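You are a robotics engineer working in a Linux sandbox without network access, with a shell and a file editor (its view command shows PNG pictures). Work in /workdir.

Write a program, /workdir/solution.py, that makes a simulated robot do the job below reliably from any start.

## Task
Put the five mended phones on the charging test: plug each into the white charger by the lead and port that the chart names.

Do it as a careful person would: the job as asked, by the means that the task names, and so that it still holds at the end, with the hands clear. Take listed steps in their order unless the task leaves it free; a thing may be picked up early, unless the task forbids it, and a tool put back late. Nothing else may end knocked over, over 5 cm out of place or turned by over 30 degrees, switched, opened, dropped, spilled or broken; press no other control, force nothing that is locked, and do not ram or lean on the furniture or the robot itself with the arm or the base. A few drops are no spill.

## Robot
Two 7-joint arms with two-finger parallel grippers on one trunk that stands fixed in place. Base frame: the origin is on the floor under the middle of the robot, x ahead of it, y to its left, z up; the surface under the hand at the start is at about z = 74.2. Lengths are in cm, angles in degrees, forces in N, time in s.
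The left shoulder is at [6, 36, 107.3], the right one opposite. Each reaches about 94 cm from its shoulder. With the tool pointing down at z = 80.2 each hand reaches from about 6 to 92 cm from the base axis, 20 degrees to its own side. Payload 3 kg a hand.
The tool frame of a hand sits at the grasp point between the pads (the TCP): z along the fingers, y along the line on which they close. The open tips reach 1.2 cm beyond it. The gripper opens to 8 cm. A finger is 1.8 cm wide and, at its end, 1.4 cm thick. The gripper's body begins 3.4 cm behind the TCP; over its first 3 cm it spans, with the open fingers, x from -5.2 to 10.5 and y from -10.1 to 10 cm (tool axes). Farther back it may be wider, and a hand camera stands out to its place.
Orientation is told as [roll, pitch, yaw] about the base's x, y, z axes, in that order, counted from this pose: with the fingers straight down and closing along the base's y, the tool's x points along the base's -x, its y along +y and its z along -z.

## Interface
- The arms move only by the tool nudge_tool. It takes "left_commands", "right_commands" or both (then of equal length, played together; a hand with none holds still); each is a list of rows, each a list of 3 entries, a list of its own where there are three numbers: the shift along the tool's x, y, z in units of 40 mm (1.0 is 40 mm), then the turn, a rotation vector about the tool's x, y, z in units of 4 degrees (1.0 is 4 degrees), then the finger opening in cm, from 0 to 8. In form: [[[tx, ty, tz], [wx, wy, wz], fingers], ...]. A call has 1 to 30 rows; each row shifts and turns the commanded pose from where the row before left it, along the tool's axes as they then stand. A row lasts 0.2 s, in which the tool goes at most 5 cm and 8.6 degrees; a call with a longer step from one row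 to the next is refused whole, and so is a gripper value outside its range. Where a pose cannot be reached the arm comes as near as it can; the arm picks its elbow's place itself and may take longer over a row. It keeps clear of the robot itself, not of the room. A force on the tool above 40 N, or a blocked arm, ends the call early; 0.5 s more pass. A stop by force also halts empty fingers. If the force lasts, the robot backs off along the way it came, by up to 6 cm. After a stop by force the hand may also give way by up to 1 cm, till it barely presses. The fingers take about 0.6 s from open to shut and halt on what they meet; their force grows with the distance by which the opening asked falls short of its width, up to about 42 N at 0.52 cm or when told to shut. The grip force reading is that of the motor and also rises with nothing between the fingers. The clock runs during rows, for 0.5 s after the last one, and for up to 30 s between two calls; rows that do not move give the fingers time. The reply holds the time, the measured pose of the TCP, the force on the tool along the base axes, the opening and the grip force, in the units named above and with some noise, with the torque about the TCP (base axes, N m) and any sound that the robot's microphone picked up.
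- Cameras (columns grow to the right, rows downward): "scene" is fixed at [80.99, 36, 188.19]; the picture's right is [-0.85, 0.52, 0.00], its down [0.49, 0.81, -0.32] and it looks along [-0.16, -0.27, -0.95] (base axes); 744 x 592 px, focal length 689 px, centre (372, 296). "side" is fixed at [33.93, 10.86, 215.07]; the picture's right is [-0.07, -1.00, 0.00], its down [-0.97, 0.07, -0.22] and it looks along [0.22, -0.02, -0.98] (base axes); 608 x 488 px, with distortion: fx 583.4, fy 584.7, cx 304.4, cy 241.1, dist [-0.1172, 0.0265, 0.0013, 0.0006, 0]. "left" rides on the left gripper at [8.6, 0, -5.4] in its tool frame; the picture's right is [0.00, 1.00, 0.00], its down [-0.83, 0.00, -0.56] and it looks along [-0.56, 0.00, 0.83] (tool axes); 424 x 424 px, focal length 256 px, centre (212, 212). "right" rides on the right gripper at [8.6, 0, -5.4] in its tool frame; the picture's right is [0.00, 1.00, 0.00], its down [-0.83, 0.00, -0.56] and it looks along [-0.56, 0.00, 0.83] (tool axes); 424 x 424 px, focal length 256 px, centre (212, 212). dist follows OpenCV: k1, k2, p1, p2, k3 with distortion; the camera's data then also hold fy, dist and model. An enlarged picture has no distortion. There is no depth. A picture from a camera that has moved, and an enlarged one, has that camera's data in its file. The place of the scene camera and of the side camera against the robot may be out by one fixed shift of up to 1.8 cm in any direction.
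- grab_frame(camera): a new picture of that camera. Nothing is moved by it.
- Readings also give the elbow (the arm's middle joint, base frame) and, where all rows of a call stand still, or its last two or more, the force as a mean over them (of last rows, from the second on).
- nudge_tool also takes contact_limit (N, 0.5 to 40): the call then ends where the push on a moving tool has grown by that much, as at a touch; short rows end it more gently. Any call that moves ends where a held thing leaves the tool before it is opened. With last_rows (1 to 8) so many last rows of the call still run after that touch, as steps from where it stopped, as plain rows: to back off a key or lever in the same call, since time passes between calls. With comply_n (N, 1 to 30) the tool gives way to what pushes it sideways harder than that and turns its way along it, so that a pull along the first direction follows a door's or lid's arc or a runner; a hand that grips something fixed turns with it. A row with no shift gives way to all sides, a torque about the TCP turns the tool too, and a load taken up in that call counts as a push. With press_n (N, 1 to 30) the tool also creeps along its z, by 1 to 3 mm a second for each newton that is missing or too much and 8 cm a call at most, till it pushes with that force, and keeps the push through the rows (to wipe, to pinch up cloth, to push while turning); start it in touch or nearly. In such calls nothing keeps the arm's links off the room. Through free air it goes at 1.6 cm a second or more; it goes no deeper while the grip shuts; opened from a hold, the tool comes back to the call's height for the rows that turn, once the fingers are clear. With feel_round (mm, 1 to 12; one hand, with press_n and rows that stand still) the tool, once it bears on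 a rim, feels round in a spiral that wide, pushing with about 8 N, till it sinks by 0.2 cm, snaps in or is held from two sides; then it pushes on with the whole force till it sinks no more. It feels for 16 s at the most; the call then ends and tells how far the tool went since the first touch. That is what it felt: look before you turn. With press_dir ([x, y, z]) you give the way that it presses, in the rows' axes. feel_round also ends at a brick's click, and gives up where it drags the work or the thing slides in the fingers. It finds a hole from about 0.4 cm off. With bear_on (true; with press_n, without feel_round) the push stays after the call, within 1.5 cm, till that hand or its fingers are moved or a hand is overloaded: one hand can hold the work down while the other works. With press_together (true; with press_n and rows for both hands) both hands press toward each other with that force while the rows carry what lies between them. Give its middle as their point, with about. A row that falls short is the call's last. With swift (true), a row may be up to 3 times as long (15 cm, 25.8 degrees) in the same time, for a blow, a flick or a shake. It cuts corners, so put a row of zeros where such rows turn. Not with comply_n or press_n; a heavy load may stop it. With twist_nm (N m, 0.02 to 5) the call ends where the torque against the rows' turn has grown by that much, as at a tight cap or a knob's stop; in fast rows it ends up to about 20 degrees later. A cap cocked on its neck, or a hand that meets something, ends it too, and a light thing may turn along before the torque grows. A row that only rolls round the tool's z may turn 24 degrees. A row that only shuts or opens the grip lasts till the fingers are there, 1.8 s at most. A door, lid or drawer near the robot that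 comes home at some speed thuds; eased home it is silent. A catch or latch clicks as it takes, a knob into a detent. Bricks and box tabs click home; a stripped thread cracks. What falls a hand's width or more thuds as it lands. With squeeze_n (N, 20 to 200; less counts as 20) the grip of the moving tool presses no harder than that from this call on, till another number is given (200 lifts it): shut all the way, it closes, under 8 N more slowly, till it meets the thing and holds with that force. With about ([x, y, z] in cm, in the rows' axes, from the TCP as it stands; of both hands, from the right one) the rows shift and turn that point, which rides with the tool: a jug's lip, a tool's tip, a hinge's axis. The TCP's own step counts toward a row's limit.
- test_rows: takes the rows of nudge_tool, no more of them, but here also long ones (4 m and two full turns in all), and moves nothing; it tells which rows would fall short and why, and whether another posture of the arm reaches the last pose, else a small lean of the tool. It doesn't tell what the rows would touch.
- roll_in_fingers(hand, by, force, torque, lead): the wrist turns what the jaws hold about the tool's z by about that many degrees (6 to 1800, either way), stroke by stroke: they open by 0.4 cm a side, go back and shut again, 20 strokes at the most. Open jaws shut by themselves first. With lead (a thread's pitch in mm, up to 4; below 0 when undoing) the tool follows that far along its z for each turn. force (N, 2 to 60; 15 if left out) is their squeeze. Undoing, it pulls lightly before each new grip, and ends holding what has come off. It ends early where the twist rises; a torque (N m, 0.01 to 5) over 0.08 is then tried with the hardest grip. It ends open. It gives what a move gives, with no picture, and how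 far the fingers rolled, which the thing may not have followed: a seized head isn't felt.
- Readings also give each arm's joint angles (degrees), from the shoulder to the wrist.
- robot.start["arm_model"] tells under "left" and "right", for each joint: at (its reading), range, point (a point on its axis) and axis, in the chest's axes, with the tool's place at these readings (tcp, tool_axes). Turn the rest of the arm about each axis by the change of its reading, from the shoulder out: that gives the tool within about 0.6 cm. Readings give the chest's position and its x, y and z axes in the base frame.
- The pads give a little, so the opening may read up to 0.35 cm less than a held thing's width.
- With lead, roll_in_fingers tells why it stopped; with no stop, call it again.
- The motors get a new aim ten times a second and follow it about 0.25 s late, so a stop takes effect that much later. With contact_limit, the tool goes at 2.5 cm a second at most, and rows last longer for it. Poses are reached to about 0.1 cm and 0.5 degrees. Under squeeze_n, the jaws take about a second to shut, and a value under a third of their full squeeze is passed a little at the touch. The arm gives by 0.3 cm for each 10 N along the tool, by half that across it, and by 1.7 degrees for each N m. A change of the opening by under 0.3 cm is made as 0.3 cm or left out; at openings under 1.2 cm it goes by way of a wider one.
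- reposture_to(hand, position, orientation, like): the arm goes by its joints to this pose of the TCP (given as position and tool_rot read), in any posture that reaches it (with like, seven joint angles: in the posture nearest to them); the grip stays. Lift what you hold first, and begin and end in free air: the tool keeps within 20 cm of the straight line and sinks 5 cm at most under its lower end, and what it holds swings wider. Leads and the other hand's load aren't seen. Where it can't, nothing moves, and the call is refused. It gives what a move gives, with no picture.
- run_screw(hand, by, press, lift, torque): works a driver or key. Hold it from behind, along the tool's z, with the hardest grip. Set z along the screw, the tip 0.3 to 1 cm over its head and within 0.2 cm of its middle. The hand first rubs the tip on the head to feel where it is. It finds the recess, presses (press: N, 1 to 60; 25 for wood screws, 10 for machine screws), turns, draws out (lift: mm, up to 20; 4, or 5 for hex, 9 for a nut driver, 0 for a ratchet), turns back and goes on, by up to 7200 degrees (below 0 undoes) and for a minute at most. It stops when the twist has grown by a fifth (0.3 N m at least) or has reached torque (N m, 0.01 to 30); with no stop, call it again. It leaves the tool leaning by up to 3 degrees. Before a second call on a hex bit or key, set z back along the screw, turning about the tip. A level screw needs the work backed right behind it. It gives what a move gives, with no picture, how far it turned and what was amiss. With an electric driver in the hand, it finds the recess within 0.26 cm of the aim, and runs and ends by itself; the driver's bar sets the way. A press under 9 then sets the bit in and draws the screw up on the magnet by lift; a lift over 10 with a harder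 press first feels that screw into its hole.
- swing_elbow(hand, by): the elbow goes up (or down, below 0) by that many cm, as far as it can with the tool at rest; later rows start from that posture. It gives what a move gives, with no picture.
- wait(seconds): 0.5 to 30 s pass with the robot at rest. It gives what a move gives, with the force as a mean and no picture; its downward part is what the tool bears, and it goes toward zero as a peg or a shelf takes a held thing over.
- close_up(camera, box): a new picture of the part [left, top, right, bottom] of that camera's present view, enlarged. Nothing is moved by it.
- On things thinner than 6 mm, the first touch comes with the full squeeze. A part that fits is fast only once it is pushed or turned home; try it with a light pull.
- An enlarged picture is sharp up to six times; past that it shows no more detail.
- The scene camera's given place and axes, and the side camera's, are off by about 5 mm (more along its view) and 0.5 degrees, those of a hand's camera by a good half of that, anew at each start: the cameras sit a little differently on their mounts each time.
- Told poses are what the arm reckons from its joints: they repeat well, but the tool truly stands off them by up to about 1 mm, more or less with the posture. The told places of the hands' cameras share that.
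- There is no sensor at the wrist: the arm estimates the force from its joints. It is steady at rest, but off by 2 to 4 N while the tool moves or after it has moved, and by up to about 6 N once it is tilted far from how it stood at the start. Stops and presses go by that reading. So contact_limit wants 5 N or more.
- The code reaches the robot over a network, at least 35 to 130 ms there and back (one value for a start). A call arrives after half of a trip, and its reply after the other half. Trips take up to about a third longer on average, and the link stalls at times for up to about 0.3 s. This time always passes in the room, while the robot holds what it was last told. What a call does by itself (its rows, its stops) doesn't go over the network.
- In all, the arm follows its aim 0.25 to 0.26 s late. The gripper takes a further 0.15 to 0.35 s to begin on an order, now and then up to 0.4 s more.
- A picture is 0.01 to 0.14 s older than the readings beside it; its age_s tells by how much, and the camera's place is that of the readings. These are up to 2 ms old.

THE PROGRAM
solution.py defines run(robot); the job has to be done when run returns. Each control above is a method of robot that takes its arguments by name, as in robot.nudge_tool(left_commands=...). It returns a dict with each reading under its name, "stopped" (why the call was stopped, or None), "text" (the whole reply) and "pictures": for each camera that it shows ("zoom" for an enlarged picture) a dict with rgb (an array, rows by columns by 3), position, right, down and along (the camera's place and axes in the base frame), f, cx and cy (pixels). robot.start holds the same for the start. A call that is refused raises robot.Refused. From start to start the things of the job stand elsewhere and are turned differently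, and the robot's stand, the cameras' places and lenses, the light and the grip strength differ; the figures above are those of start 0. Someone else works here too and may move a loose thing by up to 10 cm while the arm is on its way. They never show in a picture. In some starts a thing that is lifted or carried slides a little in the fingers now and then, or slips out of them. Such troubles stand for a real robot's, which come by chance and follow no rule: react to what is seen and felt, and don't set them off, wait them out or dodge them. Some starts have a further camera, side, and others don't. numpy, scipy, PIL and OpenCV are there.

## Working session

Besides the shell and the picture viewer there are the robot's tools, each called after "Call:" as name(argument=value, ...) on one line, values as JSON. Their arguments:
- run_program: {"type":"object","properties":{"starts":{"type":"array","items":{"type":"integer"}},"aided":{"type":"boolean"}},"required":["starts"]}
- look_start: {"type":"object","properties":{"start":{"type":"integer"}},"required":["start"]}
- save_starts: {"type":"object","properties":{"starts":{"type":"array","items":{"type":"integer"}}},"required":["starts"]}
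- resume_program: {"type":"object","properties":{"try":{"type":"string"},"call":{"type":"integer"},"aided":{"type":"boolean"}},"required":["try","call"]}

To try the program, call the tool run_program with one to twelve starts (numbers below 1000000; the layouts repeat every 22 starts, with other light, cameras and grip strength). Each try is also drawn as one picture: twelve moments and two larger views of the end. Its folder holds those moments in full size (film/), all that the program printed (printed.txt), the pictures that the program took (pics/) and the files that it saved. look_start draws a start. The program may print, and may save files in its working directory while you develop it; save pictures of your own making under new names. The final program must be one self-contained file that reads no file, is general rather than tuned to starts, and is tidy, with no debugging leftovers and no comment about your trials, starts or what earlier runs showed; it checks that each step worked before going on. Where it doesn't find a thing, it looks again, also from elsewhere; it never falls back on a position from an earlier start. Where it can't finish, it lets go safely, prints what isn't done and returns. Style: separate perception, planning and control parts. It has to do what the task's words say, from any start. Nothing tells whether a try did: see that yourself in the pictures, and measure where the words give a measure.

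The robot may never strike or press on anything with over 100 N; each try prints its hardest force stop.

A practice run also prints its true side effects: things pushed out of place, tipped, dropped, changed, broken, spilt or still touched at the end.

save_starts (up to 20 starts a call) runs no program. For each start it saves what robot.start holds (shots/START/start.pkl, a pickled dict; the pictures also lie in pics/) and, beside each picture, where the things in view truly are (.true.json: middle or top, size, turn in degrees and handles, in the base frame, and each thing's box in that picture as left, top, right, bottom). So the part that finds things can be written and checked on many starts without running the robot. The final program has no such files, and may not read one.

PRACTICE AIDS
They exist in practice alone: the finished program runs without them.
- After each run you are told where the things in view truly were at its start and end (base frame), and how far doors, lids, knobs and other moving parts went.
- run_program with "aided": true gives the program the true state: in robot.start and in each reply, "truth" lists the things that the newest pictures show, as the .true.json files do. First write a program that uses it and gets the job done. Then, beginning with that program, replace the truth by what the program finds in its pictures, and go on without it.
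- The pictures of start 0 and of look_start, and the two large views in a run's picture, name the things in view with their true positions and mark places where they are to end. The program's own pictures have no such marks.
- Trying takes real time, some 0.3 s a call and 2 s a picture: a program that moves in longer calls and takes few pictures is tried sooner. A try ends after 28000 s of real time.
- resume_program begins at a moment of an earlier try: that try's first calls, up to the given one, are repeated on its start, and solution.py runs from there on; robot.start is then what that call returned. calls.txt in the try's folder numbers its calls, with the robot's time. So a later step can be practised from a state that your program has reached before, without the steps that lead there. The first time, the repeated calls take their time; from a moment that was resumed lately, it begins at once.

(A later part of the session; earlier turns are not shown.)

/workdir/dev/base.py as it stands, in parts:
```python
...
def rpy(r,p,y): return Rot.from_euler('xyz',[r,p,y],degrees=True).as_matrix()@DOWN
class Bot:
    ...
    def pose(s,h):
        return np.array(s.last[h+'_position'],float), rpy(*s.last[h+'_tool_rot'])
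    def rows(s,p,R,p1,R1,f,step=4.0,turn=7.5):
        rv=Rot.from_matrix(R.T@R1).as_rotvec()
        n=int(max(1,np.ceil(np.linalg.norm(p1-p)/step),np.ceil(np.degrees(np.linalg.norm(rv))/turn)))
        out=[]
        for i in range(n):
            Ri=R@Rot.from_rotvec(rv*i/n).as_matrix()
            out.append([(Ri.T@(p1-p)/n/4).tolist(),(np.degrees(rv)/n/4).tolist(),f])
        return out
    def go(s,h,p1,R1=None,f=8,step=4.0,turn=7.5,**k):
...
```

View /workdir/v/t.png

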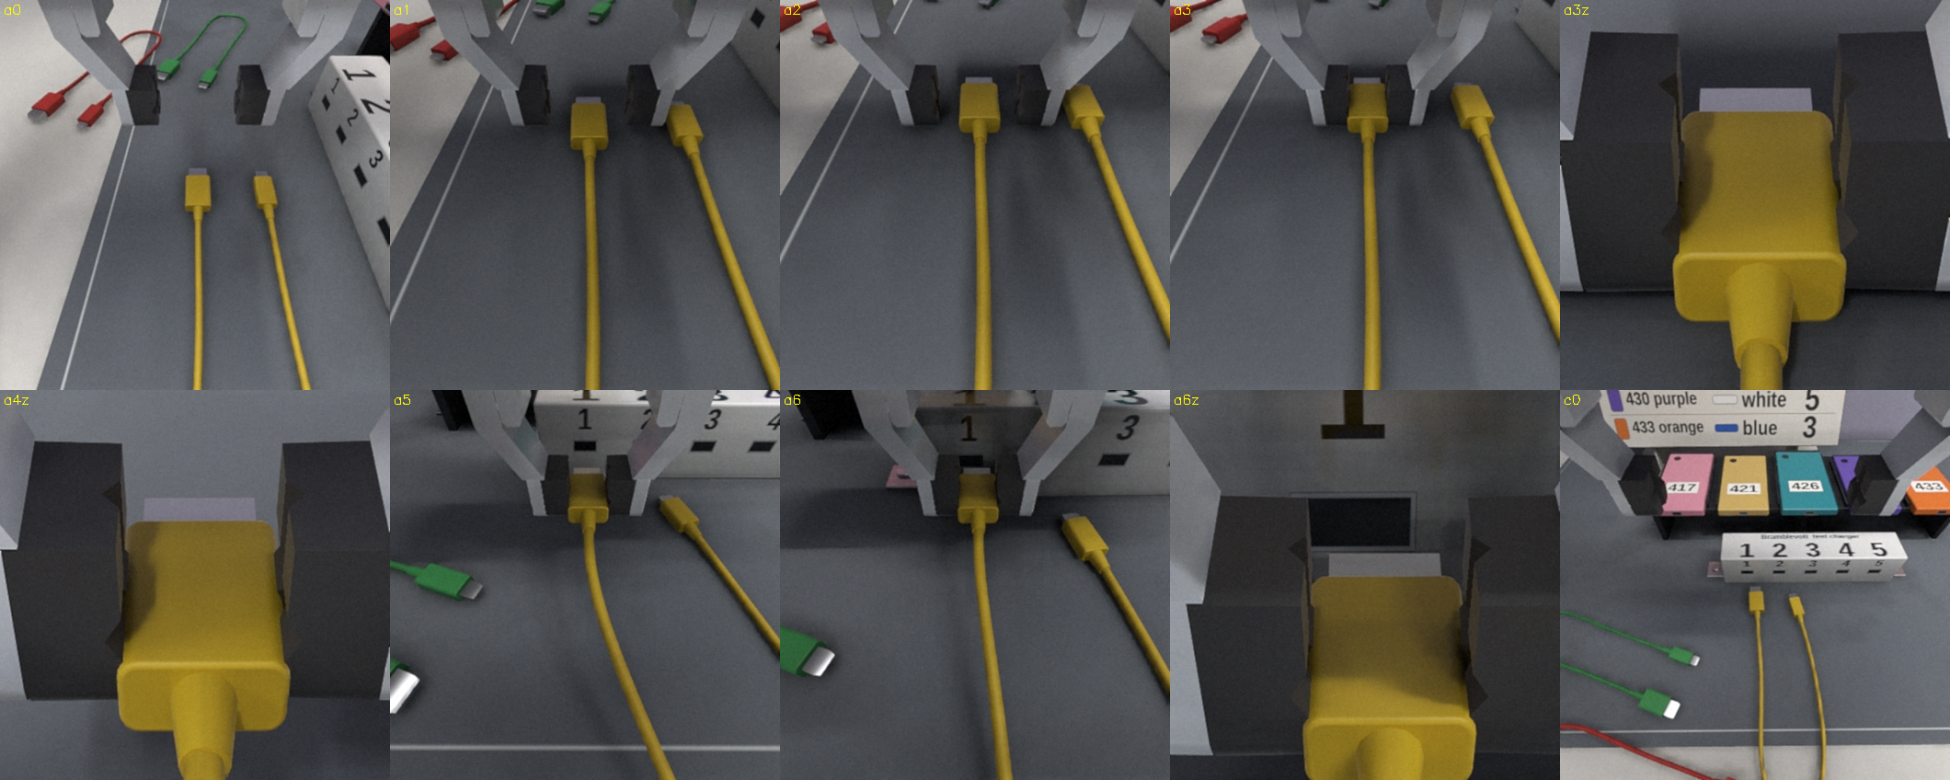

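View /workdir/runs/005_start0/film.png

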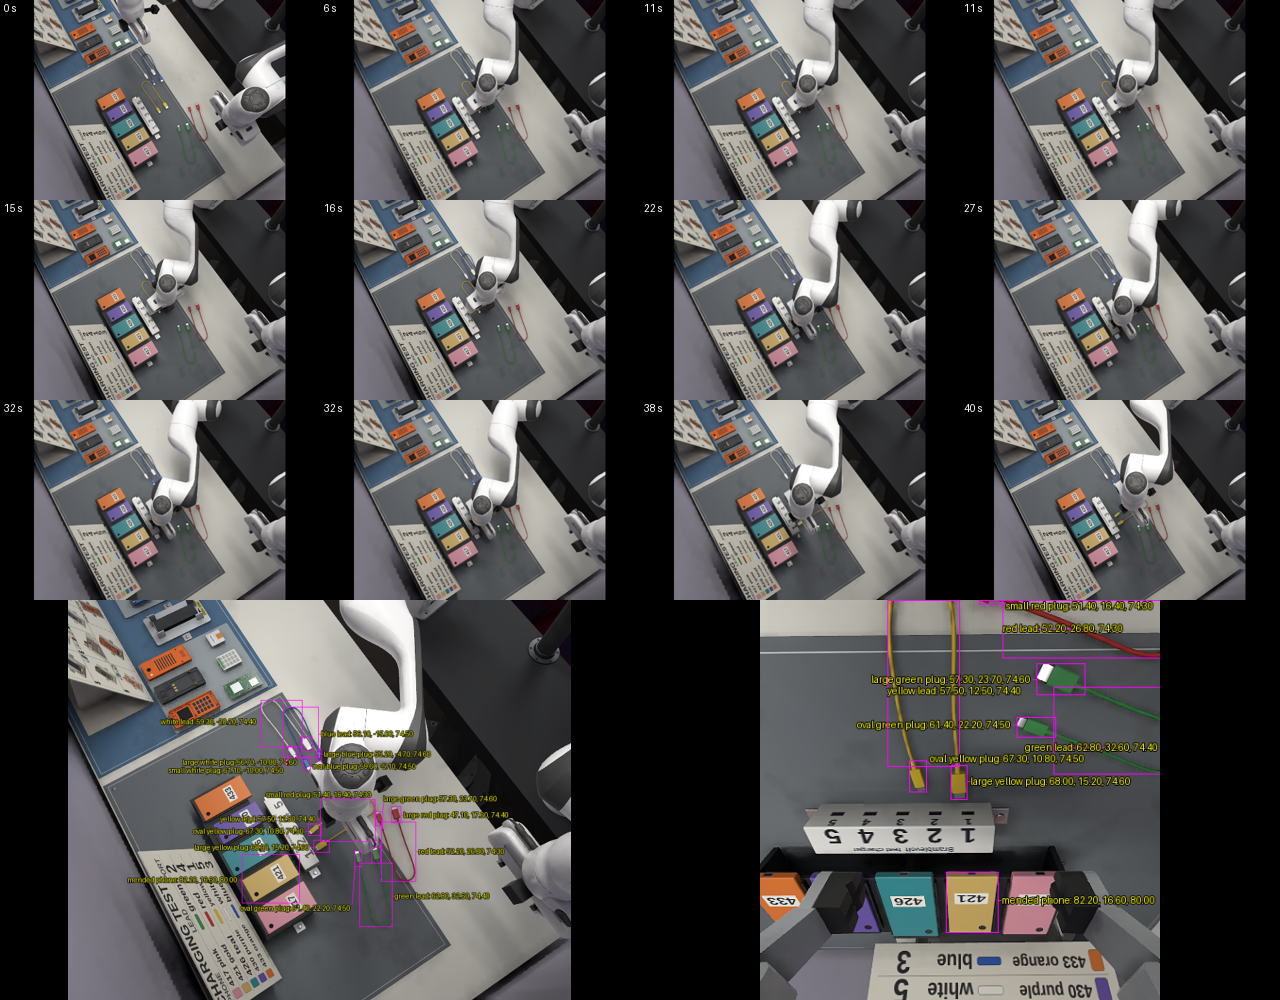

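```bash
cd /workdir; cat dev/base.py > solution.py; cat >> solution.py <<'E'
def run(robot):
    b=Bot(robot); h='left'
    b.go(h,[60,16,85],rpy(0,-15,0),3.2)
    def n(rows,tag,**k):
        b.last=robot.nudge_tool(left_commands=rows,**k); L=b.last
        print(tag,L['left_position'],L['left_tool_rot'],L['left_force'],L['t'])
    Z=[0,0,0]
    R=rpy(0,-15,0)
    def w(v): return (R.T@np.array(v)/4).tolist()
    for i in range(5): n([[Z,Z,3.2]],'zero')
    for i in range(3): b.last=robot.wait(seconds=.5); print('wait',b.last['left_position'],b.last['left_tool_rot'])
    for i in range(8): n([[w([0,.02,0]),Z,3.2]],'y+.02')
    for i in range(8): n([[w([.1,0,0]),Z,3.2]],'x+.1')
    for i in range(6): n([[w([.1,0,0]),Z,3.2]]*10,'x+.1*10')
    for i in range(6): n([[w([-.1,0,0]),Z,3.2]]*10+[[Z,Z,3.2]]*3,'x-.1*10+000')
    for i in range(4): n([[w([.1,0,0]),Z,3.2]]*10,'x+.1*10 cl',contact_limit=8)
    for i in range(4): n([[w([0,0,2*(-1)**i]),Z,3.2]],'z2')
    print(robot.test_rows(left_commands=[[w([30,0,0]),Z,3.2]]))
    print(robot.test_rows(left_commands=[[w([3,0,0]),Z,3.2]]))
    print(b.last)
E
```

```text
(no output)
```

Call:
run_program(starts=[0], aided=true)

```text
start 0: the program ran to its end; ended at 73 s after 47 calls; force stops 0; side effects: none; picture: runs/006_start0/film.png
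truly, at the start (base frame, cm): green lead middle [62.8, 32.6, 74.4]; large green plug middle [57.3, 23.7, 74.6], turned 160.0 degrees; oval green plug middle [61.4, 22.2, 74.5], turned 160.0 degrees; red lead middle [52.2, 26.8, 74.3]; large red plug middle [47.1, 17.6, 74.4], turned 164.0 degrees; small red plug middle [51.4, 16.4, 74.3], turned 163.0 degrees; yellow lead middle [63.4, -1.0, 74.4]; large yellow plug middle [60.8, 9.1, 74.6], turned 2.0 degrees; oval yellow plug middle [65.2, 9.2, 74.5], turned 2.0 degrees; white lead middle [59.3, -20.2, 74.4]; large white plug middle [56.7, -10.0, 74.6], turned 1.0 degrees; small white plug middle [61.1, -10.0, 74.5], turned 1.0 degrees; blue lead middle [56.1, -15.0, 74.5]; large blue plug middle [55.2, -4.7, 74.6], turned -7.0 degrees; oval blue plug middle [59.6, -5.1, 74.5], turned -7.0 degrees; mended phone middle [82.5, -6.2, 80.0], turned -90.0 degrees
truly, at the end (base frame, cm): green lead middle [62.8, 32.6, 74.4]; large green plug middle [57.3, 23.7, 74.6], turned 160.0 degrees; oval green plug middle [61.4, 22.2, 74.5], turned 160.0 degrees; red lead middle [52.2, 26.8, 74.3]; large red plug middle [47.1, 17.6, 74.4], turned 164.0 degrees; small red plug middle [51.4, 16.4, 74.3], turned 163.0 degrees; yellow lead middle [63.4, -1.0, 74.4]; large yellow plug middle [60.8, 9.1, 74.6], turned 2.0 degrees; oval yellow plug middle [65.2, 9.2, 74.5], turned 2.0 degrees; white lead middle [59.3, -20.2, 74.4]; large white plug middle [56.7, -10.0, 74.6], turned 1.0 degrees; small white plug middle [61.1, -10.0, 74.5], turned 1.0 degrees; blue lead middle [56.1, -15.0, 74.5]; large blue plug middle [55.2, -4.7, 74.6], turned -7.0 degrees; oval blue plug middle [59.6, -5.1, 74.5], turned -7.0 degrees;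 mended phone middle [82.2, 16.6, 80.0], turned -90.0 degrees
the tool's z of": [270.0, -140.0], 'chest position': [-0.01, -0.03, 107.29], 'chest axes': [[1.0, 0.0, 0.0002], [0.0, 1.0, 0.0], [-0.0002, 0.0, 1.0]], 'truth': [{'name': 'green lead', 'centre': [62.8, 32.6, 74.4], 'corners': [[66.3, 38.2, 74.4], [63.3, 39.0, 74.4], [58.1, 26.0, 74.6], [62.2, 24.3, 74.5]], 'top_z': 74.6}, {'name': 'large green plug', 'centre': [57.3, 23.7, 74.6], 'size': [1.6, 0.8, 3.3], 'yaw': 160.0, 'tilt': 90, 'foot_top_z': [74.2, 75.0]}, {'name': 'oval green plug', 'centre': [61.4, 22.2, 74.5], 'size': [1.2, 0.7, 2.8], 'yaw': 160.0, 'tilt': 90, 'foot_top_z': [74.2, 74.9]}, {'name': 'red lead', 'centre': [52.2, 26.8, 74.3], 'corners': [[55.4, 32.5, 74.4], [52.4, 33.3, 74.3], [47.8, 20.0, 74.4], [52.0, 18.5, 74.3]], 'top_z': 74.4}, {'name': 'large red plug', 'centre': [47.1, 17.6, 74.4], 'size': [1.6, 0.8, 3.3], 'yaw': 164.0, 'tilt': 90, 'foot_top_z': [74.0, 74.8]}, {'name': 'small red plug', 'centre': [51.4, 16.4, 74.3], 'size': [1.2, 0.7, 2.7], 'yaw': 163.0, 'tilt': 90, 'foot_top_z': [74.0, 74.7]}, {'name': 'yellow lead', 'centre': [63.4, -1.0, 74.4], 'corners': [[65.1, -7.4, 74.4], [65.3, 7.0, 74.5], [60.9, 6.7, 74.6], [62.0, -7.4, 74.4]], 'top_z': 74.6}, {'name': 'large yellow plug', 'centre': [60.8, 9.1, 74.6], 'size': [1.6, 0.8, 3.3], 'yaw': 2.0, 'tilt': 90, 'foot_top_z': [74.2, 75.0]}, {'name': 'oval yellow plug', 'centre': [65.2, 9.2, 74.5], 'size': [1.2, 0.7, 2.8], 'yaw': 2.0, 'tilt': 90, 'foot_top_z': [74.2, 74.9]}, {'name': 'white lead', 'centre': [59.3, -20.2, 74.4], 'corners': [[61.1, -26.6, 74.4], [61.1, -12.2, 74.5], [56.7, -12.5, 74.6], [57.9, -26.5, 74.4]], 'top_z': 74.6}, {'name': 'large white plug', 'centre': [56.7, -10.0, 74.6], 'size': [1.6, 0.8, 3.3], 'yaw': 1.0, 'tilt':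 90, 'foot_top_z': [74.2, 75.0]}, {'name': 'small white plug', 'centre': [61.1, -10.0, 74.5], 'size': [1.2, 0.7, 2.7], 'yaw': 1.0, 'tilt': 90, 'foot_top_z': [74.2, 74.9]}, {'name': 'blue lead', 'centre': [56.1, -15.0, 74.5], 'corners': [[59.3, -7.3, 74.5], [54.9, -7.1, 74.6], [53.7, -21.1, 74.5], [56.8, -21.5, 74.7]], 'top_z': 74.7}, {'name': 'large blue plug', 'centre': [55.2, -4.7, 74.6], 'size': [1.6, 0.8, 3.3], 'yaw': -7.0, 'tilt': 90, 'foot_top_z': [74.2, 75.0]}, {'name': 'oval blue plug', 'centre': [59.6, -5.1, 74.5], 'size': [1.2, 0.7, 2.8], 'yaw': -7.0, 'tilt': 90, 'foot_top_z': [74.2, 74.9]}, {'name': 'mended phone', 'centre': [82.2, 16.6, 80.0], 'size': [5.8, 12.0, 0.9], 'yaw': -90.0, 'tilt': 0, 'foot_top_z': [79.6, 80.5]}], 'pictures': {}}
```

```bash
cd /workdir/runs/006_start0; cut -c1-420 printed.txt
```

```text
go left [60 16 85] -> [59.98, 15.98, 84.96] [0.1, -15.0, -0.1] F [-1.1, -0.8, -1.9] open 3.15 0.1 None t 2.2 [] 0.6s
zero [59.97, 15.99, 84.96] [0.1, -15.0, -0.1] [-1.1, 0.0, -1.8] 3.2
zero [59.97, 16.0, 84.96] [0.1, -15.0, -0.1] [-1.1, 0.0, -1.8] 4.0
zero [59.97, 16.0, 84.96] [0.1, -15.0, -0.1] [-1.1, 0.0, -1.8] 4.8
zero [59.97, 16.0, 84.96] [0.1, -15.0, -0.1] [-1.1, 0.0, -1.8] 5.7
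zero [59.97, 16.0, 84.96] [0.1, -15.0, -0.1] [-1.2, 0.0, -1.8] 6.5
wait [59.97, 16.0, 84.96] [0.1, -15.0, -0.1]
wait [59.97, 16.0, 84.96] [0.1, -15.0, -0.1]
wait [59.97, 15.99, 84.96] [0.1, -15.0, -0.1]
y+.02 [59.97, 16.0, 84.96] [0.1, -15.0, -0.1] [-1.1, 0.0, -1.8] 10.8
y+.02 [59.97, 16.0, 84.96] [0.1, -15.0, -0.1] [-1.1, 0.0, -1.8] 11.6
y+.02 [60.06, 16.08, 84.96] [0.1, -15.0, -0.1] [-0.7, -0.5, -2.1] 12.4
y+.02 [60.05, 16.08, 84.96] [0.1, -15.0, -0.1] [-0.7, -0.5, -2.1] 13.3
y+.02 [60.05, 16.08, 84.96] [0.1, -15.0, -0.1] [-0.8, -0.5, -2.2] 14.1
y+.02 [60.05, 16.08, 84.96] [0.1, -15.0, -0.1] [-0.7, -0.5, -2.1] 15.0
y+.02 [59.95, 16.11, 84.97] [0.1, -15.0, -0.1] [-1.1, -0.3, -2.3] 15.8
y+.02 [59.96, 16.11, 84.98] [0.1, -15.0, -0.1] [-1.1, -0.3, -2.3] 16.7
x+.1 [60.08, 16.15, 84.96] [0.1, -15.0, 0.0] [-0.3, 0.9, -1.4] 17.5
x+.1 [60.22, 16.21, 84.98] [0.1, -15.0, -0.1] [-0.4, -0.2, 0.1] 18.3
x+.1 [60.27, 16.13, 84.97] [0.1, -15.0, -0.1] [-0.9, -0.9, -0.3] 19.2
x+.1 [60.44, 16.17, 84.96] [0.1, -15.0, -0.1] [-0.4, -1.6, -0.8] 20.0
x+.1 [60.51, 16.11, 84.95] [0.1, -15.0, -0.1] [-0.5, -0.8, -0.3] 20.9
x+.1 [60.57, 16.21, 84.96] [0.1, -15.0, 0.0] [-1.1, -0.2, -0.1] 21.7
x+.1 [60.67, 16.17, 84.96] [0.1, -15.0, -0.1] [0.1, 1.0, 0.7] 22.5
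x+.1 [60.82, 16.18, 84.94] [0.1, -15.0, 0.0] [-1.2, 0.9, -0.3] 23.4
x+.1*10 [61.84, 16.19, 84.92] [0.1, -15.0, 0.0] [-0.9, 1.2, 0.7] 26.0
x+.1*10 [62.93, 16.17, 84.82] [0.1, -15.0, -0.1] [0.0, 0.0, -0.6] 28.6
x+.1*10 [63.91, 16.17, 84.85] [0.1, -15.0, 0.0] [-0.3, -0.7, -0.1] 31.3
x+.1*10 [64.94, 16.12, 84.85] [0.1, -15.0, 0.0] [-0.7, -1.7, -0.4] 33.9
x+.1*10 [66.03, 16.19, 84.74] [0.1, -15.0, -0.1] [-0.5, 1.7, -2.0] 36.5
x+.1*10 [67.05, 16.19, 84.7] [0.1, -15.0, -0.1] [-0.5, 0.3, -1.1] 39.2
x-.1*10+000 [66.1, 16.13, 84.73] [0.1, -15.0, -0.1] [0.2, -0.6, -0.9] 42.4
x-.1*10+000 [65.03, 16.16, 84.8] [0.1, -15.0, -0.1] [0.3, 0.4, -0.8] 45.7
x-.1*10+000 [63.95, 16.15, 84.85] [0.1, -15.0, -0.1] [0.1, -0.3, -0.3] 48.9
x-.1*10+000 [62.93, 16.12, 84.88] [0.1, -15.0, -0.1] [-0.1, 0.4, -1.7] 52.1
x-.1*10+000 [61.88, 16.14, 84.89] [0.1, -15.0, -0.1] [0.3, 0.4, -0.7] 55.4
x-.1*10+000 [60.88, 16.19, 84.96] [0.1, -15.0, -0.1] [0.9, 1.6, -0.1] 58.6
x+.1*10 cl [61.82, 16.13, 84.92] [0.1, -15.0, -0.1] [-1.4, 0.7, -0.2] 61.3
x+.1*10 cl [62.89, 16.12, 84.85] [0.1, -15.0, 0.0] [-0.2, 0.1, -1.0] 63.9
x+.1*10 cl [63.93, 16.14, 84.8] [0.1, -15.0, -0.1] [0.1, 0.5, -1.2] 66.6
x+.1*10 cl [65.02, 16.18, 84.83] [0.1, -15.0, 0.0] [-0.2, 0.9, -1.7] 69.2
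z2 [64.93, 16.15, 86.77] [0.1, -15.0, 0.0] [0.3, 1.6, -2.3] 70.0
z2 [64.97, 16.07, 84.9] [0.1, -15.1, -0.1] [-2.1, 0.7, -0.7] 70.9
z2 [64.97, 16.16, 86.74] [0.1, -15.0, 0.0] [-1.1, -0.2, -1.8] 71.7
z2 [65.02, 16.08, 84.86] [0.1, -15.1, -0.1] [-1.5, -0.4, 1.6] 72.5
{'stopped': None, 'text': 'left hand would fall short: row 1 (row 1: the arm is stretched; short by 5.9 cm and 0.0 degrees; no clear posture reaches the last pose from here)', 'left hand would fall short': 'row 1 (row 1: the arm is stretched; short by 5.9 cm and 0.0 degrees; no clear posture reaches the last pose from here)', 'truth': [{'name': 'green lead', 'centre': [62.8, 32.6, 74.4], 'corners': [[66.3, 38.2, 74.4
{'stopped': None, 'text': 'every row is in reach', 'every row is in reach': '', 'truth': [{'name': 'green lead', 'centre': [62.8, 32.6, 74.4], 'corners': [[66.3, 38.2, 74.4], [63.3, 39.0, 74.4], [58.1, 26.0, 74.6], [62.2, 24.3, 74.5]], 'top_z': 74.6}, {'name': 'large green plug', 'centre': [57.3, 23.7, 74.6], 'size': [1.6, 0.8, 3.3], 'yaw': 160.0, 'tilt': 90, 'foot_top_z': [74.2, 75.0]}, {'name': 'oval green plug', '
{'stopped': None, 'text': "t: 72.5\nleft_position: [65.02, 16.08, 84.86]\nleft_tool_rot: [0.1, -15.1, -0.1]\nleft_force: [-1.5, -0.4, 1.6]\nleft_moment: [-0.2, -0.08, 0.06]\nleft_opening: 3.15\nleft_grip_force: 0.0\nleft_joint angles: [12.9, 27.8, 4.9, 120.8, -21.7, 18.3, 36.7]\nleft_elbow: [27.29, 30.42, 131.4]\nright_position: [60.78, -16.02, 107.73]\nright_tool_rot: [0.0, 0.0, 0.0]\nright_force: [0.1, 0.0, 0.8]\nr
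```

```bash
cd /workdir; cat >> dev/base.py <<'E'
def both(b,pl,Rl,pr,Rr,f=8):
    a=b.rows(*b.pose('left'),np.array(pl,float),Rl,f); c=b.rows(*b.pose('right'),np.array(pr,float),Rr,f)
    n=max(len(a),len(c)); Z=[[[0,0,0],[0,0,0],f]]
    b.last=b.r.nudge_tool(left_commands=a+Z*(n-len(a)),right_commands=c+Z*(n-len(c)))
def hires(b,cam,name,k=2):
    s=424//k; tiles=[]
    for j in range(k):
        row=[]
        for i in range(k):
            p=b.r.close_up(camera=cam,box=[i*s,j*s,(i+1)*s,(j+1)*s])['pictures']['zoom']; row.append(p['rgb'])
            if i==j==0: first=p
        tiles.append(np.hstack(row))
    pic=dict(first,rgb=np.vstack(tiles))
    cv2.imwrite(name+'.png',pic['rgb'][...,::-1].copy())
    pickle.dump((pic,{k:v for k,v in b.last.items() if k not in('pictures',)}),open(name+'.pkl','wb'))
    return pic
E
cat dev/base.py > solution.py; cat >> solution.py <<'E'
def run(robot):
    b=Bot(robot)
    both(b,[50,20,104],rpy(0,0,0),[50,-16,104],rpy(0,0,0))
    hires(b,'left','L0'); hires(b,'right','R0')
    both(b,[62,22,104],rpy(0,10,0),[62,-14,104],rpy(0,10,0))
    hires(b,'left','L1'); hires(b,'right','R1')
E
```

```text
(no output)
```

Call:
run_program(starts=[0,1,2,3,4,5,6,7,8,9,10], aided=true)

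```text
start 0: the program ran to its end; ended at 7 s after 18 calls; force stops 0; side effects: none; picture: runs/007_start0/film.png
truly, at the start (base frame, cm): green lead middle [62.8, 32.6, 74.4]; large green plug middle [57.3, 23.7, 74.6], turned 160.0 degrees; oval green plug middle [61.4, 22.2, 74.5], turned 160.0 degrees; red lead middle [52.2, 26.8, 74.3]; large red plug middle [47.1, 17.6, 74.4], turned 164.0 degrees; small red plug middle [51.4, 16.4, 74.3], turned 163.0 degrees; yellow lead middle [63.4, -1.0, 74.4]; large yellow plug middle [60.8, 9.1, 74.6], turned 2.0 degrees; oval yellow plug middle [65.2, 9.2, 74.5], turned 2.0 degrees; white lead middle [59.3, -20.2, 74.4]; large white plug middle [56.7, -10.0, 74.6], turned 1.0 degrees; small white plug middle [61.1, -10.0, 74.5], turned 1.0 degrees; blue lead middle [56.1, -15.0, 74.5]; large blue plug middle [55.2, -4.7, 74.6], turned -7.0 degrees; oval blue plug middle [59.6, -5.1, 74.5], turned -7.0 degrees; mended phone middle [82.5, -6.2, 80.0], turned -90.0 degrees
truly, at the end (base frame, cm): green lead middle [62.8, 32.6, 74.4]; large green plug middle [57.3, 23.7, 74.6], turned 160.0 degrees; oval green plug middle [61.4, 22.2, 74.5], turned 160.0 degrees; red lead middle [52.2, 26.8, 74.3]; large red plug middle [47.1, 17.6, 74.4], turned 164.0 degrees; small red plug middle [51.4, 16.4, 74.3], turned 163.0 degrees; yellow lead middle [63.4, -1.0, 74.4]; large yellow plug middle [60.8, 9.1, 74.6], turned 2.0 degrees; oval yellow plug middle [65.2, 9.2, 74.5], turned 2.0 degrees; white lead middle [59.3, -20.2, 74.4]; large white plug middle [56.7, -10.0, 74.6], turned 1.0 degrees; small white plug middle [61.1, -10.0, 74.5], turned 1.0 degrees; blue lead middle [56.1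, -15.0, 74.5]; large blue plug middle [55.2, -4.7, 74.6], turned -7.0 degrees; oval blue plug middle [59.6, -5.1, 74.5], turned -7.0 degrees; mended phone middle [82.5, 24.2, 80.0], turned -90.0 degrees

start 1: the program ran to its end; ended at 5 s after 18 calls; force stops 0; side effects: none; picture: runs/007_start1/film.png
truly, at the start (base frame, cm): green lead middle [79.9, 29.8, 74.4]; large green plug middle [78.0, 19.5, 74.6], turned -178.0 degrees; oval green plug middle [82.4, 19.6, 74.5], turned -178.0 degrees; red lead middle [66.5, 28.6, 74.4]; large red plug middle [62.8, 18.7, 74.6], turned 172.0 degrees; small red plug middle [67.2, 18.2, 74.5], turned 172.0 degrees; yellow lead middle [57.4, -3.5, 74.3]; large yellow plug middle [58.5, 7.0, 74.5], turned -18.0 degrees; oval yellow plug middle [62.7, 5.6, 74.5], turned -18.0 degrees; white lead middle [55.1, -16.8, 74.3]; large white plug middle [51.1, -7.2, 74.4], turned 10.0 degrees; small white plug middle [55.5, -6.5, 74.4], turned 11.0 degrees; blue lead middle [70.9, -19.0, 74.4]; large blue plug middle [68.2, -8.9, 74.6], turned 3.0 degrees; oval blue plug middle [72.6, -8.7, 74.5], turned 3.0 degrees; main board middle [67.5, -44.3, 75.6], turned -90.0 degrees
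truly, at the end (base frame, cm): green lead middle [79.9, 29.8, 74.4]; large green plug middle [78.0, 19.5, 74.6], turned -178.0 degrees; oval green plug middle [82.4, 19.6, 74.5], turned -178.0 degrees; red lead middle [66.5, 28.6, 74.4]; large red plug middle [62.8, 18.7, 74.6], turned 172.0 degrees; small red plug middle [67.2, 18.2, 74.5], turned 172.0 degrees; yellow lead middle [57.4, -3.5, 74.3]; large yellow plug middle [58.5, 7.0, 74.5], turned -18.0 degrees; oval yellow plug middle [62.7, 5.6, 74.5], turned -18.0 degrees; white lead middle [55.1, -16.8, 74.3]; large white plug middle [51.1, -7.2, 74.4], turned 10.0 degrees; small white plug middle [55.5, -6.5, 74.4], turned 11.0 degrees; blue lead middle [70.9, -19.0, 74.4]; large blue plug middle [68.2, -8.9, 74.6], turned 3.0 degrees; oval blue plug middle [72.6, -8.7, 74.5], turned 3.0 degrees; mended phone middle [86.2, 14.2, 80.0], turned -90.0 degrees

start 2: the program ran to its end; ended at 6 s after 18 calls; force stops 0; side effects: none; picture: runs/007_start2/film.png
truly, at the start (base frame, cm): green lead middle [58.5, 34.4, 74.4]; large green plug middle [58.2, 23.9, 74.6], turned -170.0 degrees; oval green plug middle [62.5, 24.7, 74.5], turned -170.0 degrees; red lead middle [47.1, 22.9, 74.2]; large red plug middle [46.5, 12.5, 74.4], turned -171.0 degrees; small red plug middle [50.9, 13.2, 74.3], turned -171.0 degrees; yellow lead middle [62.0, 0.5, 74.4]; large yellow plug middle [59.8, 10.8, 74.6], turned 0.0 degrees; oval yellow plug middle [64.2, 10.7, 74.5], turned 0.0 degrees; white lead middle [51.7, -11.2, 74.3]; large white plug middle [48.9, -1.1, 74.4], turned 3.0 degrees; small white plug middle [53.2, -1.0, 74.3], turned 4.0 degrees; blue lead middle [62.0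, -14.1, 74.5]; large blue plug middle [58.6, -4.2, 74.6], turned 7.0 degrees; oval blue plug middle [63.0, -3.7, 74.6], turned 7.0 degrees; mended phone middle [82.5, -6.2, 80.0], turned -90.0 degrees
truly, at the end (base frame, cm): green lead middle [58.5, 34.4, 74.4]; large green plug middle [58.2, 23.9, 74.6], turned -170.0 degrees; oval green plug middle [62.5, 24.7, 74.5], turned -170.0 degrees; red lead middle [47.1, 22.9, 74.2]; large red plug middle [46.5, 12.5, 74.4], turned -171.0 degrees; small red plug middle [50.9, 13.2, 74.3], turned -171.0 degrees; yellow lead middle [62.0, 0.5, 74.4]; large yellow plug middle [59.8, 10.8, 74.6], turned 0.0 degrees; oval yellow plug middle [64.2, 10.7, 74.5], turned 0.0 degrees; white lead middle [51.7, -11.2, 74.3]; large white plug middle [48.9, -1.1, 74.4], turned 3.0 degrees; small white plug middle [53.2, -1.0, 74.3], turned 4.0 degrees; blue lead middle [62.0, -14.1, 74.5]; large blue plug middle [58.6, -4.2, 74.6], turned 7.0 degrees; oval blue plug middle [63.0, -3.7, 74.6], turned 7.0 degrees; mended phone middle [82.5, 24.2, 80.0], turned -90.0 degrees

start 3: the program ran to its end; ended at 5 s after 18 calls; force stops 0; side effects: none; picture: runs/007_start3/film.png
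truly, at the start (base frame, cm): green lead middle [66.4, 29.1, 74.4]; large green plug middle [60.3, 20.6, 74.6], turned 157.0 degrees; oval green plug middle [64.3, 18.9, 74.5], turned 157.0 degrees; red lead middle [36.1, 12.8, 74.2]; large red plug middle [37.7, 2.5, 74.4], turned -159.0 degrees; small red plug middle [41.8, 4.1, 74.3], turned -159.0 degrees; yellow lead middle [51.6, 4.3, 74.4]; large yellow plug middle [52.8, 14.7, 74.6], turned -19.0 degrees; oval yellow plug middle [57.0, 13.3, 74.5], turned -19.0 degrees; white lead middle [37.4, -20.8, 74.2]; large white plug middle [42.0, -11.5, 74.4], turned -39.0 degrees; small white plug middle [45.4, -14.3, 74.5], turned -39.0 degrees; blue lead middle [57.8, -17.7, 74.4]; large blue plug middle [53.5, -8.2, 74.6], turned 12.0 degrees; oval blue plug middle [57.8, -7.3, 74.5], turned 12.0 degrees; mended phone middle [72.5, 14.2, 80.0], turned -90.0 degrees
truly, at the end (base frame, cm): green lead middle [66.4, 29.1, 74.4]; large green plug middle [60.3, 20.6, 74.6], turned 157.0 degrees; oval green plug middle [64.3, 18.9, 74.5], turned 157.0 degrees; red lead middle [36.1, 12.8, 74.2]; large red plug middle [37.7, 2.5, 74.4], turned -159.0 degrees; small red plug middle [41.8, 4.1, 74.3], turned -159.0 degrees; yellow lead middle [51.6, 4.3, 74.4]; large yellow plug middle [52.8, 14.7, 74.6], turned -19.0 degrees; oval yellow plug middle [57.0, 13.3, 74.5], turned -19.0 degrees; white lead middle [37.4, -20.8, 74.2]; large white plug middle [42.0, -11.5, 74.4], turned -39.0 degrees; small white plug middle [45.4, -14.3, 74.5], turned -39.0 degrees; blue lead middle [57.8, -17.7, 74.4]; large blue plug middle [53.5, -8.2, 74.6], turned 12.0 degrees; oval blue plug middle [57.8, -7.3, 74.5], turned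 12.0 degrees; mended phone middle [72.5, -16.2, 80.0], turned -90.0 degrees

start 4: the program ran to its end; ended at 5 s after 18 calls; force stops 0; side effects: none; picture: runs/007_start4/film.png
truly, at the start (base frame, cm): green lead middle [58.0, 35.3, 74.4]; large green plug middle [52.6, 26.3, 74.6], turned 161.0 degrees; oval green plug middle [56.7, 24.9, 74.5], turned 161.0 degrees; red lead middle [47.9, 37.7, 74.4]; large red plug middle [43.9, 28.0, 74.6], turned 170.0 degrees; small red plug middle [48.3, 27.4, 74.5], turned 170.0 degrees; yellow lead middle [49.5, 9.4, 74.4]; large yellow plug middle [49.5, 18.4, 74.6], turned -13.0 degrees; oval yellow plug middle [53.7, 17.4, 74.5], turned -13.0 degrees; white lead middle [39.0, -13.0, 74.2]; large white plug middle [41.7, -2.9, 74.4], turned -27.0 degrees; small white plug middle [45.6, -4.9, 74.5], turned -27.0 degrees; blue lead middle [54.0, -5.9, 74.4]; large blue plug middle [48.7, 3.1, 74.6], turned 19.0 degrees; oval blue plug middle [52.9, 4.5, 74.6], turned 18.0 degrees; mended phone middle [72.5, -6.2, 80.0], turned -90.0 degrees
truly, at the end (base frame, cm): green lead middle [58.0, 35.3, 74.4]; large green plug middle [52.6, 26.3, 74.6], turned 161.0 degrees; oval green plug middle [56.7, 24.9, 74.5], turned 161.0 degrees; red lead middle [47.9, 37.7, 74.4]; large red plug middle [43.9, 28.0, 74.6], turned 170.0 degrees; small red plug middle [48.3, 27.4, 74.5], turned 170.0 degrees; yellow lead middle [49.5, 9.4, 74.4]; large yellow plug middle [49.5, 18.4, 74.6], turned -13.0 degrees; oval yellow plug middle [53.7, 17.4, 74.5], turned -13.0 degrees; white lead middle [39.0, -13.0, 74.2]; large white plug middle [41.7, -2.9, 74.4], turned -27.0 degrees; small white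 plug middle [45.6, -4.9, 74.5], turned -27.0 degrees; blue lead middle [54.0, -5.9, 74.4]; large blue plug middle [48.7, 3.1, 74.6], turned 19.0 degrees; oval blue plug middle [52.9, 4.5, 74.6], turned 18.0 degrees; mended phone middle [72.5, 24.2, 80.0], turned -90.0 degrees

start 5: the program ran to its end; ended at 5 s after 18 calls; force stops 0; side effects: none; picture: runs/007_start5/film.png
truly, at the start (base frame, cm): green lead middle [71.4, 36.0, 74.4]; large green plug middle [74.8, 26.1, 74.6], turned -148.0 degrees; oval green plug middle [78.7, 28.4, 74.5], turned -147.0 degrees; red lead middle [63.1, 37.3, 74.4]; large red plug middle [61.5, 26.6, 74.6], turned 175.0 degrees; small red plug middle [65.3, 27.6, 74.5], turned -177.0 degrees; yellow lead middle [62.4, 10.0, 74.4]; large yellow plug middle [66.0, 19.8, 74.6], turned -32.0 degrees; oval yellow plug middle [69.7, 17.4, 74.5], turned -32.0 degrees; white lead middle [65.4, -5.4, 74.4]; large white plug middle [63.8, 4.6, 74.6], turned 1.0 degrees; small white plug middle [68.0, 4.8, 74.5], turned 3.0 degrees; blue lead middle [71.6, -16.0, 74.4]; large blue plug middle [68.5, -6.0, 74.6], turned 5.0 degrees; oval blue plug middle [72.9, -5.7, 74.5], turned 5.0 degrees; mended phone middle [87.5, 24.2, 80.0], turned -90.0 degrees
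truly, at the end (base frame, cm): green lead middle [71.4, 36.0, 74.4]; large green plug middle [74.8, 26.1, 74.6], turned -148.0 degrees; oval green plug middle [78.7, 28.4, 74.5], turned -147.0 degrees; red lead middle [63.1, 37.3, 74.4]; large red plug middle [61.5, 26.6, 74.6], turned 175.0 degrees; small red plug middle [65.3, 27.6, 74.5], turned -177.0 degrees; yellow lead middle [62.4, 10.0, 74.4]; large yellow plug middle [66.0, 19.8, 74.6], turned -32.0 degrees; oval yellow plug middle [69.7, 17.4, 74.5], turned -32.0 degrees; white lead middle [65.4, -5.4, 74.4]; large white plug middle [63.8, 4.6, 74.6], turned 1.0 degrees; small white plug middle [68.0, 4.8, 74.5], turned 3.0 degrees; blue lead middle [71.6, -16.0, 74.4]; large blue plug middle [68.5, -6.0, 74.6], turned 5.0 degrees; oval blue plug middle [72.9, -5.7, 74.5], turned 5.0 degrees; mended phone middle [87.5, 24.2, 80.0], turned -90.0 degrees

start 6: the program ran to its end; ended at 5 s after 18 calls; force stops 0; side effects: none; picture: runs/007_start6/film.png
truly, at the start (base frame, cm): green lead middle [78.2, 34.2, 74.4]; large green plug middle [74.0, 24.6, 74.6], turned 169.0 degrees; oval green plug middle [78.4, 23.8, 74.5], turned 169.0 degrees; red lead middle [69.9, 26.6, 74.4]; large red plug middle [63.1, 18.7, 74.6], turned 152.0 degrees; small red plug middle [67.0, 16.7, 74.5], turned 152.0 degrees; yellow lead middle [63.8, -4.4, 74.5]; large yellow plug middle [59.2, 4.5, 74.6], turned -6.0 degrees; oval yellow plug middle [63.5, 4.0, 74.5], turned -6.0 degrees; white lead middle [58.0, -20.3, 74.3]; large white plug middle [58.5, -9.9, 74.5], turned -15.0 degrees; small white plug middle [62.7, -11.1, 74.5], turned -15.0 degrees; blue lead middle [73.6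, -14.3, 74.4]; large blue plug middle [68.3, -5.2, 74.6], turned 18.0 degrees; oval blue plug middle [72.5, -3.9, 74.5], turned 18.0 degrees; main board middle [67.5, -39.3, 75.6], turned -90.0 degrees
truly, at the end (base frame, cm): green lead middle [78.2, 34.2, 74.4]; large green plug middle [74.0, 24.6, 74.6], turned 169.0 degrees; oval green plug middle [78.4, 23.8, 74.5], turned 169.0 degrees; red lead middle [69.9, 26.6, 74.4]; large red plug middle [63.1, 18.7, 74.6], turned 152.0 degrees; small red plug middle [67.0, 16.7, 74.5], turned 152.0 degrees; yellow lead middle [63.8, -4.4, 74.5]; large yellow plug middle [59.2, 4.5, 74.6], turned -6.0 degrees; oval yellow plug middle [63.5, 4.0, 74.5], turned -6.0 degrees; white lead middle [58.0, -20.3, 74.3]; large white plug middle [58.5, -9.9, 74.5], turned -15.0 degrees; small white plug middle [62.7, -11.1, 74.5], turned -15.0 degrees; blue lead middle [73.6, -14.3, 74.4]; large blue plug middle [68.3, -5.2, 74.6], turned 18.0 degrees; oval blue plug middle [72.5, -3.9, 74.5], turned 18.0 degrees; mended phone middle [87.5, 19.2, 80.0], turned -90.0 degrees

start 7: the program ran to its end; ended at 5 s after 18 calls; force stops 0; side effects: none; picture: runs/007_start7/film.png
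truly, at the start (base frame, cm): green lead middle [72.0, 29.2, 74.4]; large green plug middle [70.0, 18.9, 74.6], turned -179.0 degrees; oval green plug middle [74.4, 19.0, 74.5], turned -179.0 degrees; red lead middle [45.2, 17.4, 74.2]; large red plug middle [47.0, 7.1, 74.4], turned -158.0 degrees; small red plug middle [51.1, 8.8, 74.3], turned -158.0 degrees; yellow lead middle [59.9, -12.7, 74.4]; large yellow plug middle [60.9, -1.9, 74.6], turned -33.0 degrees; oval yellow plug middle [64.6, -4.4, 74.5], turned -33.0 degrees; white lead middle [56.3, -23.0, 74.4]; large white plug middle [51.7, -13.6, 74.4], turned 14.0 degrees; small white plug middle [56.0, -12.6, 74.5], turned 14.0 degrees; blue lead middle [64.5, -22.9, 74.4]; large blue plug middle [63.0, -12.5, 74.6], turned -4.0 degrees; oval blue plug middle [67.4, -12.8, 74.5], turned -4.0 degrees; main board middle [62.5, -44.3, 75.6], turned -90.0 degrees
truly, at the end (base frame, cm): green lead middle [72.0, 29.2, 74.4]; large green plug middle [70.0, 18.9, 74.6], turned -179.0 degrees; oval green plug middle [74.4, 19.0, 74.5], turned -179.0 degrees; red lead middle [45.2, 17.4, 74.2]; large red plug middle [47.0, 7.1, 74.4], turned -158.0 degrees; small red plug middle [51.1, 8.8, 74.3], turned -158.0 degrees; yellow lead middle [59.9, -12.7, 74.4]; large yellow plug middle [60.9, -1.9, 74.6], turned -33.0 degrees; oval yellow plug middle [64.6, -4.4, 74.5], turned -33.0 degrees; white lead middle [56.3, -23.0, 74.4]; large white plug middle [51.7, -13.6, 74.4], turned 14.0 degrees; small white plug middle [56.0, -12.6, 74.5], turned 14.0 degrees; blue lead middle [64.5, -22.9, 74.4]; large blue plug middle [63.0, -12.5, 74.6], turned -4.0 degrees; oval blue plug middle [67.4, -12.8, 74.5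], turned -4.0 degrees; mended phone middle [82.5, -16.2, 80.0], turned -90.0 degrees

start 8: the program ran to its end; ended at 4 s after 18 calls; force stops 0; side effects: none; picture: runs/007_start8/film.png
truly, at the start (base frame, cm): green lead middle [75.0, 41.0, 74.4]; large green plug middle [70.0, 31.8, 74.6], turned 164.0 degrees; oval green plug middle [74.2, 30.5, 74.5], turned 164.0 degrees; red lead middle [52.7, 38.5, 74.3]; large red plug middle [51.6, 28.1, 74.4], turned -174.0 degrees; small red plug middle [55.9, 28.6, 74.5], turned -174.0 degrees; yellow lead middle [59.9, 4.9, 74.5]; large yellow plug middle [58.8, 11.9, 74.6], turned 16.0 degrees; oval yellow plug middle [63.0, 13.1, 74.5], turned 16.0 degrees; white lead middle [61.2, -9.3, 74.4]; large white plug middle [53.9, -1.9, 74.6], turned 31.0 degrees; small white plug middle [57.7, 0.5, 74.5], turned 32.0 degrees; blue lead middle [59.7, -14.1, 74.6]; large blue plug middle [63.9, -4.5, 74.6], turned -37.0 degrees; oval blue plug middle [68.0, -7.6, 74.6], turned -39.0 degrees; main board middle [62.5, -29.3, 75.6], turned -90.0 degrees
truly, at the end (base frame, cm): green lead middle [75.0, 41.0, 74.4]; large green plug middle [70.0, 31.8, 74.6], turned 164.0 degrees; oval green plug middle [74.2, 30.5, 74.5], turned 164.0 degrees; red lead middle [52.7, 38.5, 74.3]; large red plug middle [51.6, 28.1, 74.4], turned -174.0 degrees; small red plug middle [55.9, 28.6, 74.5], turned -174.0 degrees; yellow lead middle [59.9, 4.9, 74.5]; large yellow plug middle [58.8, 11.9, 74.6], turned 16.0 degrees; oval yellow plug middle [63.0, 13.1, 74.5], turned 16.0 degrees; white lead middle [61.2, -9.3, 74.4]; large white plug middle [53.9, -1.9, 74.6], turned 31.0 degrees;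 small white plug middle [57.7, 0.5, 74.5], turned 32.0 degrees; blue lead middle [59.7, -14.1, 74.6]; large blue plug middle [63.9, -4.5, 74.6], turned -37.0 degrees; oval blue plug middle [68.0, -7.6, 74.6], turned -39.0 degrees; mended phone middle [82.2, 21.6, 80.0], turned -90.0 degrees

start 9: the program ran to its end; ended at 6 s after 18 calls; force stops 0; side effects: none; picture: runs/007_start9/film.png
truly, at the start (base frame, cm): green lead middle [60.9, 25.5, 74.4]; large green plug middle [62.6, 15.1, 74.6], turned -159.0 degrees; oval green plug middle [66.7, 16.8, 74.5], turned -159.0 degrees; red lead middle [51.5, 25.4, 74.4]; large red plug middle [49.8, 15.0, 74.6], turned -177.0 degrees; small red plug middle [54.2, 15.3, 74.5], turned -177.0 degrees; yellow lead middle [51.8, -15.7, 74.4]; large yellow plug middle [48.2, -5.9, 74.4], turned -20.0 degrees; oval yellow plug middle [52.3, -7.4, 74.5], turned -20.0 degrees; white lead middle [46.4, -24.0, 74.2]; large white plug middle [45.4, -13.6, 74.4], turned -6.0 degrees; small white plug middle [49.7, -14.2, 74.5], turned -6.0 degrees; blue lead middle [66.9, -32.3, 74.4]; large blue plug middle [64.4, -22.2, 74.6], turned 2.0 degrees; oval blue plug middle [68.8, -22.1, 74.5], turned 2.0 degrees; mended phone middle [77.5, 14.2, 80.0], turned -90.0 degrees
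truly, at the end (base frame, cm): green lead middle [60.9, 25.5, 74.4]; large green plug middle [62.6, 15.1, 74.6], turned -159.0 degrees; oval green plug middle [66.7, 16.8, 74.5], turned -159.0 degrees; red lead middle [51.5, 25.4, 74.4]; large red plug middle [49.8, 15.0, 74.6], turned -177.0 degrees; small red plug middle [54.2, 15.3, 74.5], turned -177.0 degrees; yellow lead middle [51.8, -15.7, 74.4]; large yellow plug middle [48.2, -5.9, 74.4], turned -20.0 degrees; oval yellow plug middle [52.3, -7.4, 74.5], turned -20.0 degrees; white lead middle [46.4, -24.0, 74.2]; large white plug middle [45.4, -13.6, 74.4], turned -6.0 degrees; small white plug middle [49.7, -14.2, 74.5], turned -6.0 degrees; blue lead middle [66.9, -32.3, 74.4]; large blue plug middle [64.4, -22.2, 74.6], turned 2.0 degrees; oval blue plug middle [68.8, -22.1, 74.5], turned 2.0 degrees; mended phone middle [77.5, -16.2, 80.0], turned -90.0 degrees

start 10: the program ran to its end; ended at 5 s after 18 calls; force stops 0; side effects: none; picture: runs/007_start10/film.png
truly, at the start (base frame, cm): green lead middle [63.7, 27.2, 74.4]; large green plug middle [62.6, 16.8, 74.6], turned -174.0 degrees; oval green plug middle [67.0, 17.3, 74.5], turned -174.0 degrees; red lead middle [60.2, 12.2, 74.6]; large red plug middle [58.6, 2.4, 74.6], turned 172.0 degrees; small red plug middle [63.0, 1.9, 74.5], turned 172.0 degrees; yellow lead middle [54.8, 0.1, 74.4]; large yellow plug middle [54.7, 10.6, 74.6], turned -12.0 degrees; oval yellow plug middle [59.0, 9.7, 74.5], turned -12.0 degrees; white lead middle [62.6, -22.0, 74.4]; large white plug middle [55.6, -14.5, 74.6], turned 30.0 degrees; small white plug middle [59.2, -12.1, 74.5], turned 31.0 degrees; blue lead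 middle [66.7, -28.1, 74.5]; large blue plug middle [61.0, -19.3, 74.6], turned 20.0 degrees; oval blue plug middle [65.2, -17.7, 74.5], turned 23.0 degrees; mended phone middle [77.5, 14.2, 80.0], turned -90.0 degrees
truly, at the end (base frame, cm): green lead middle [63.7, 27.2, 74.4]; large green plug middle [62.6, 16.8, 74.6], turned -174.0 degrees; oval green plug middle [67.0, 17.3, 74.5], turned -174.0 degrees; red lead middle [60.2, 12.2, 74.6]; large red plug middle [58.6, 2.4, 74.6], turned 172.0 degrees; small red plug middle [63.0, 1.9, 74.5], turned 172.0 degrees; yellow lead middle [54.8, 0.1, 74.4]; large yellow plug middle [54.7, 10.6, 74.6], turned -12.0 degrees; oval yellow plug middle [59.0, 9.7, 74.5], turned -12.0 degrees; white lead middle [62.6, -22.0, 74.4]; large white plug middle [55.6, -14.5, 74.6], turned 30.0 degrees; small white plug middle [59.2, -12.1, 74.5], turned 31.0 degrees; blue lead middle [66.7, -28.1, 74.5]; large blue plug middle [61.0, -19.3, 74.6], turned 20.0 degrees; oval blue plug middle [65.2, -17.7, 74.5], turned 23.0 degrees; mended phone middle [77.5, -16.2, 80.0], turned -90.0 degrees
```

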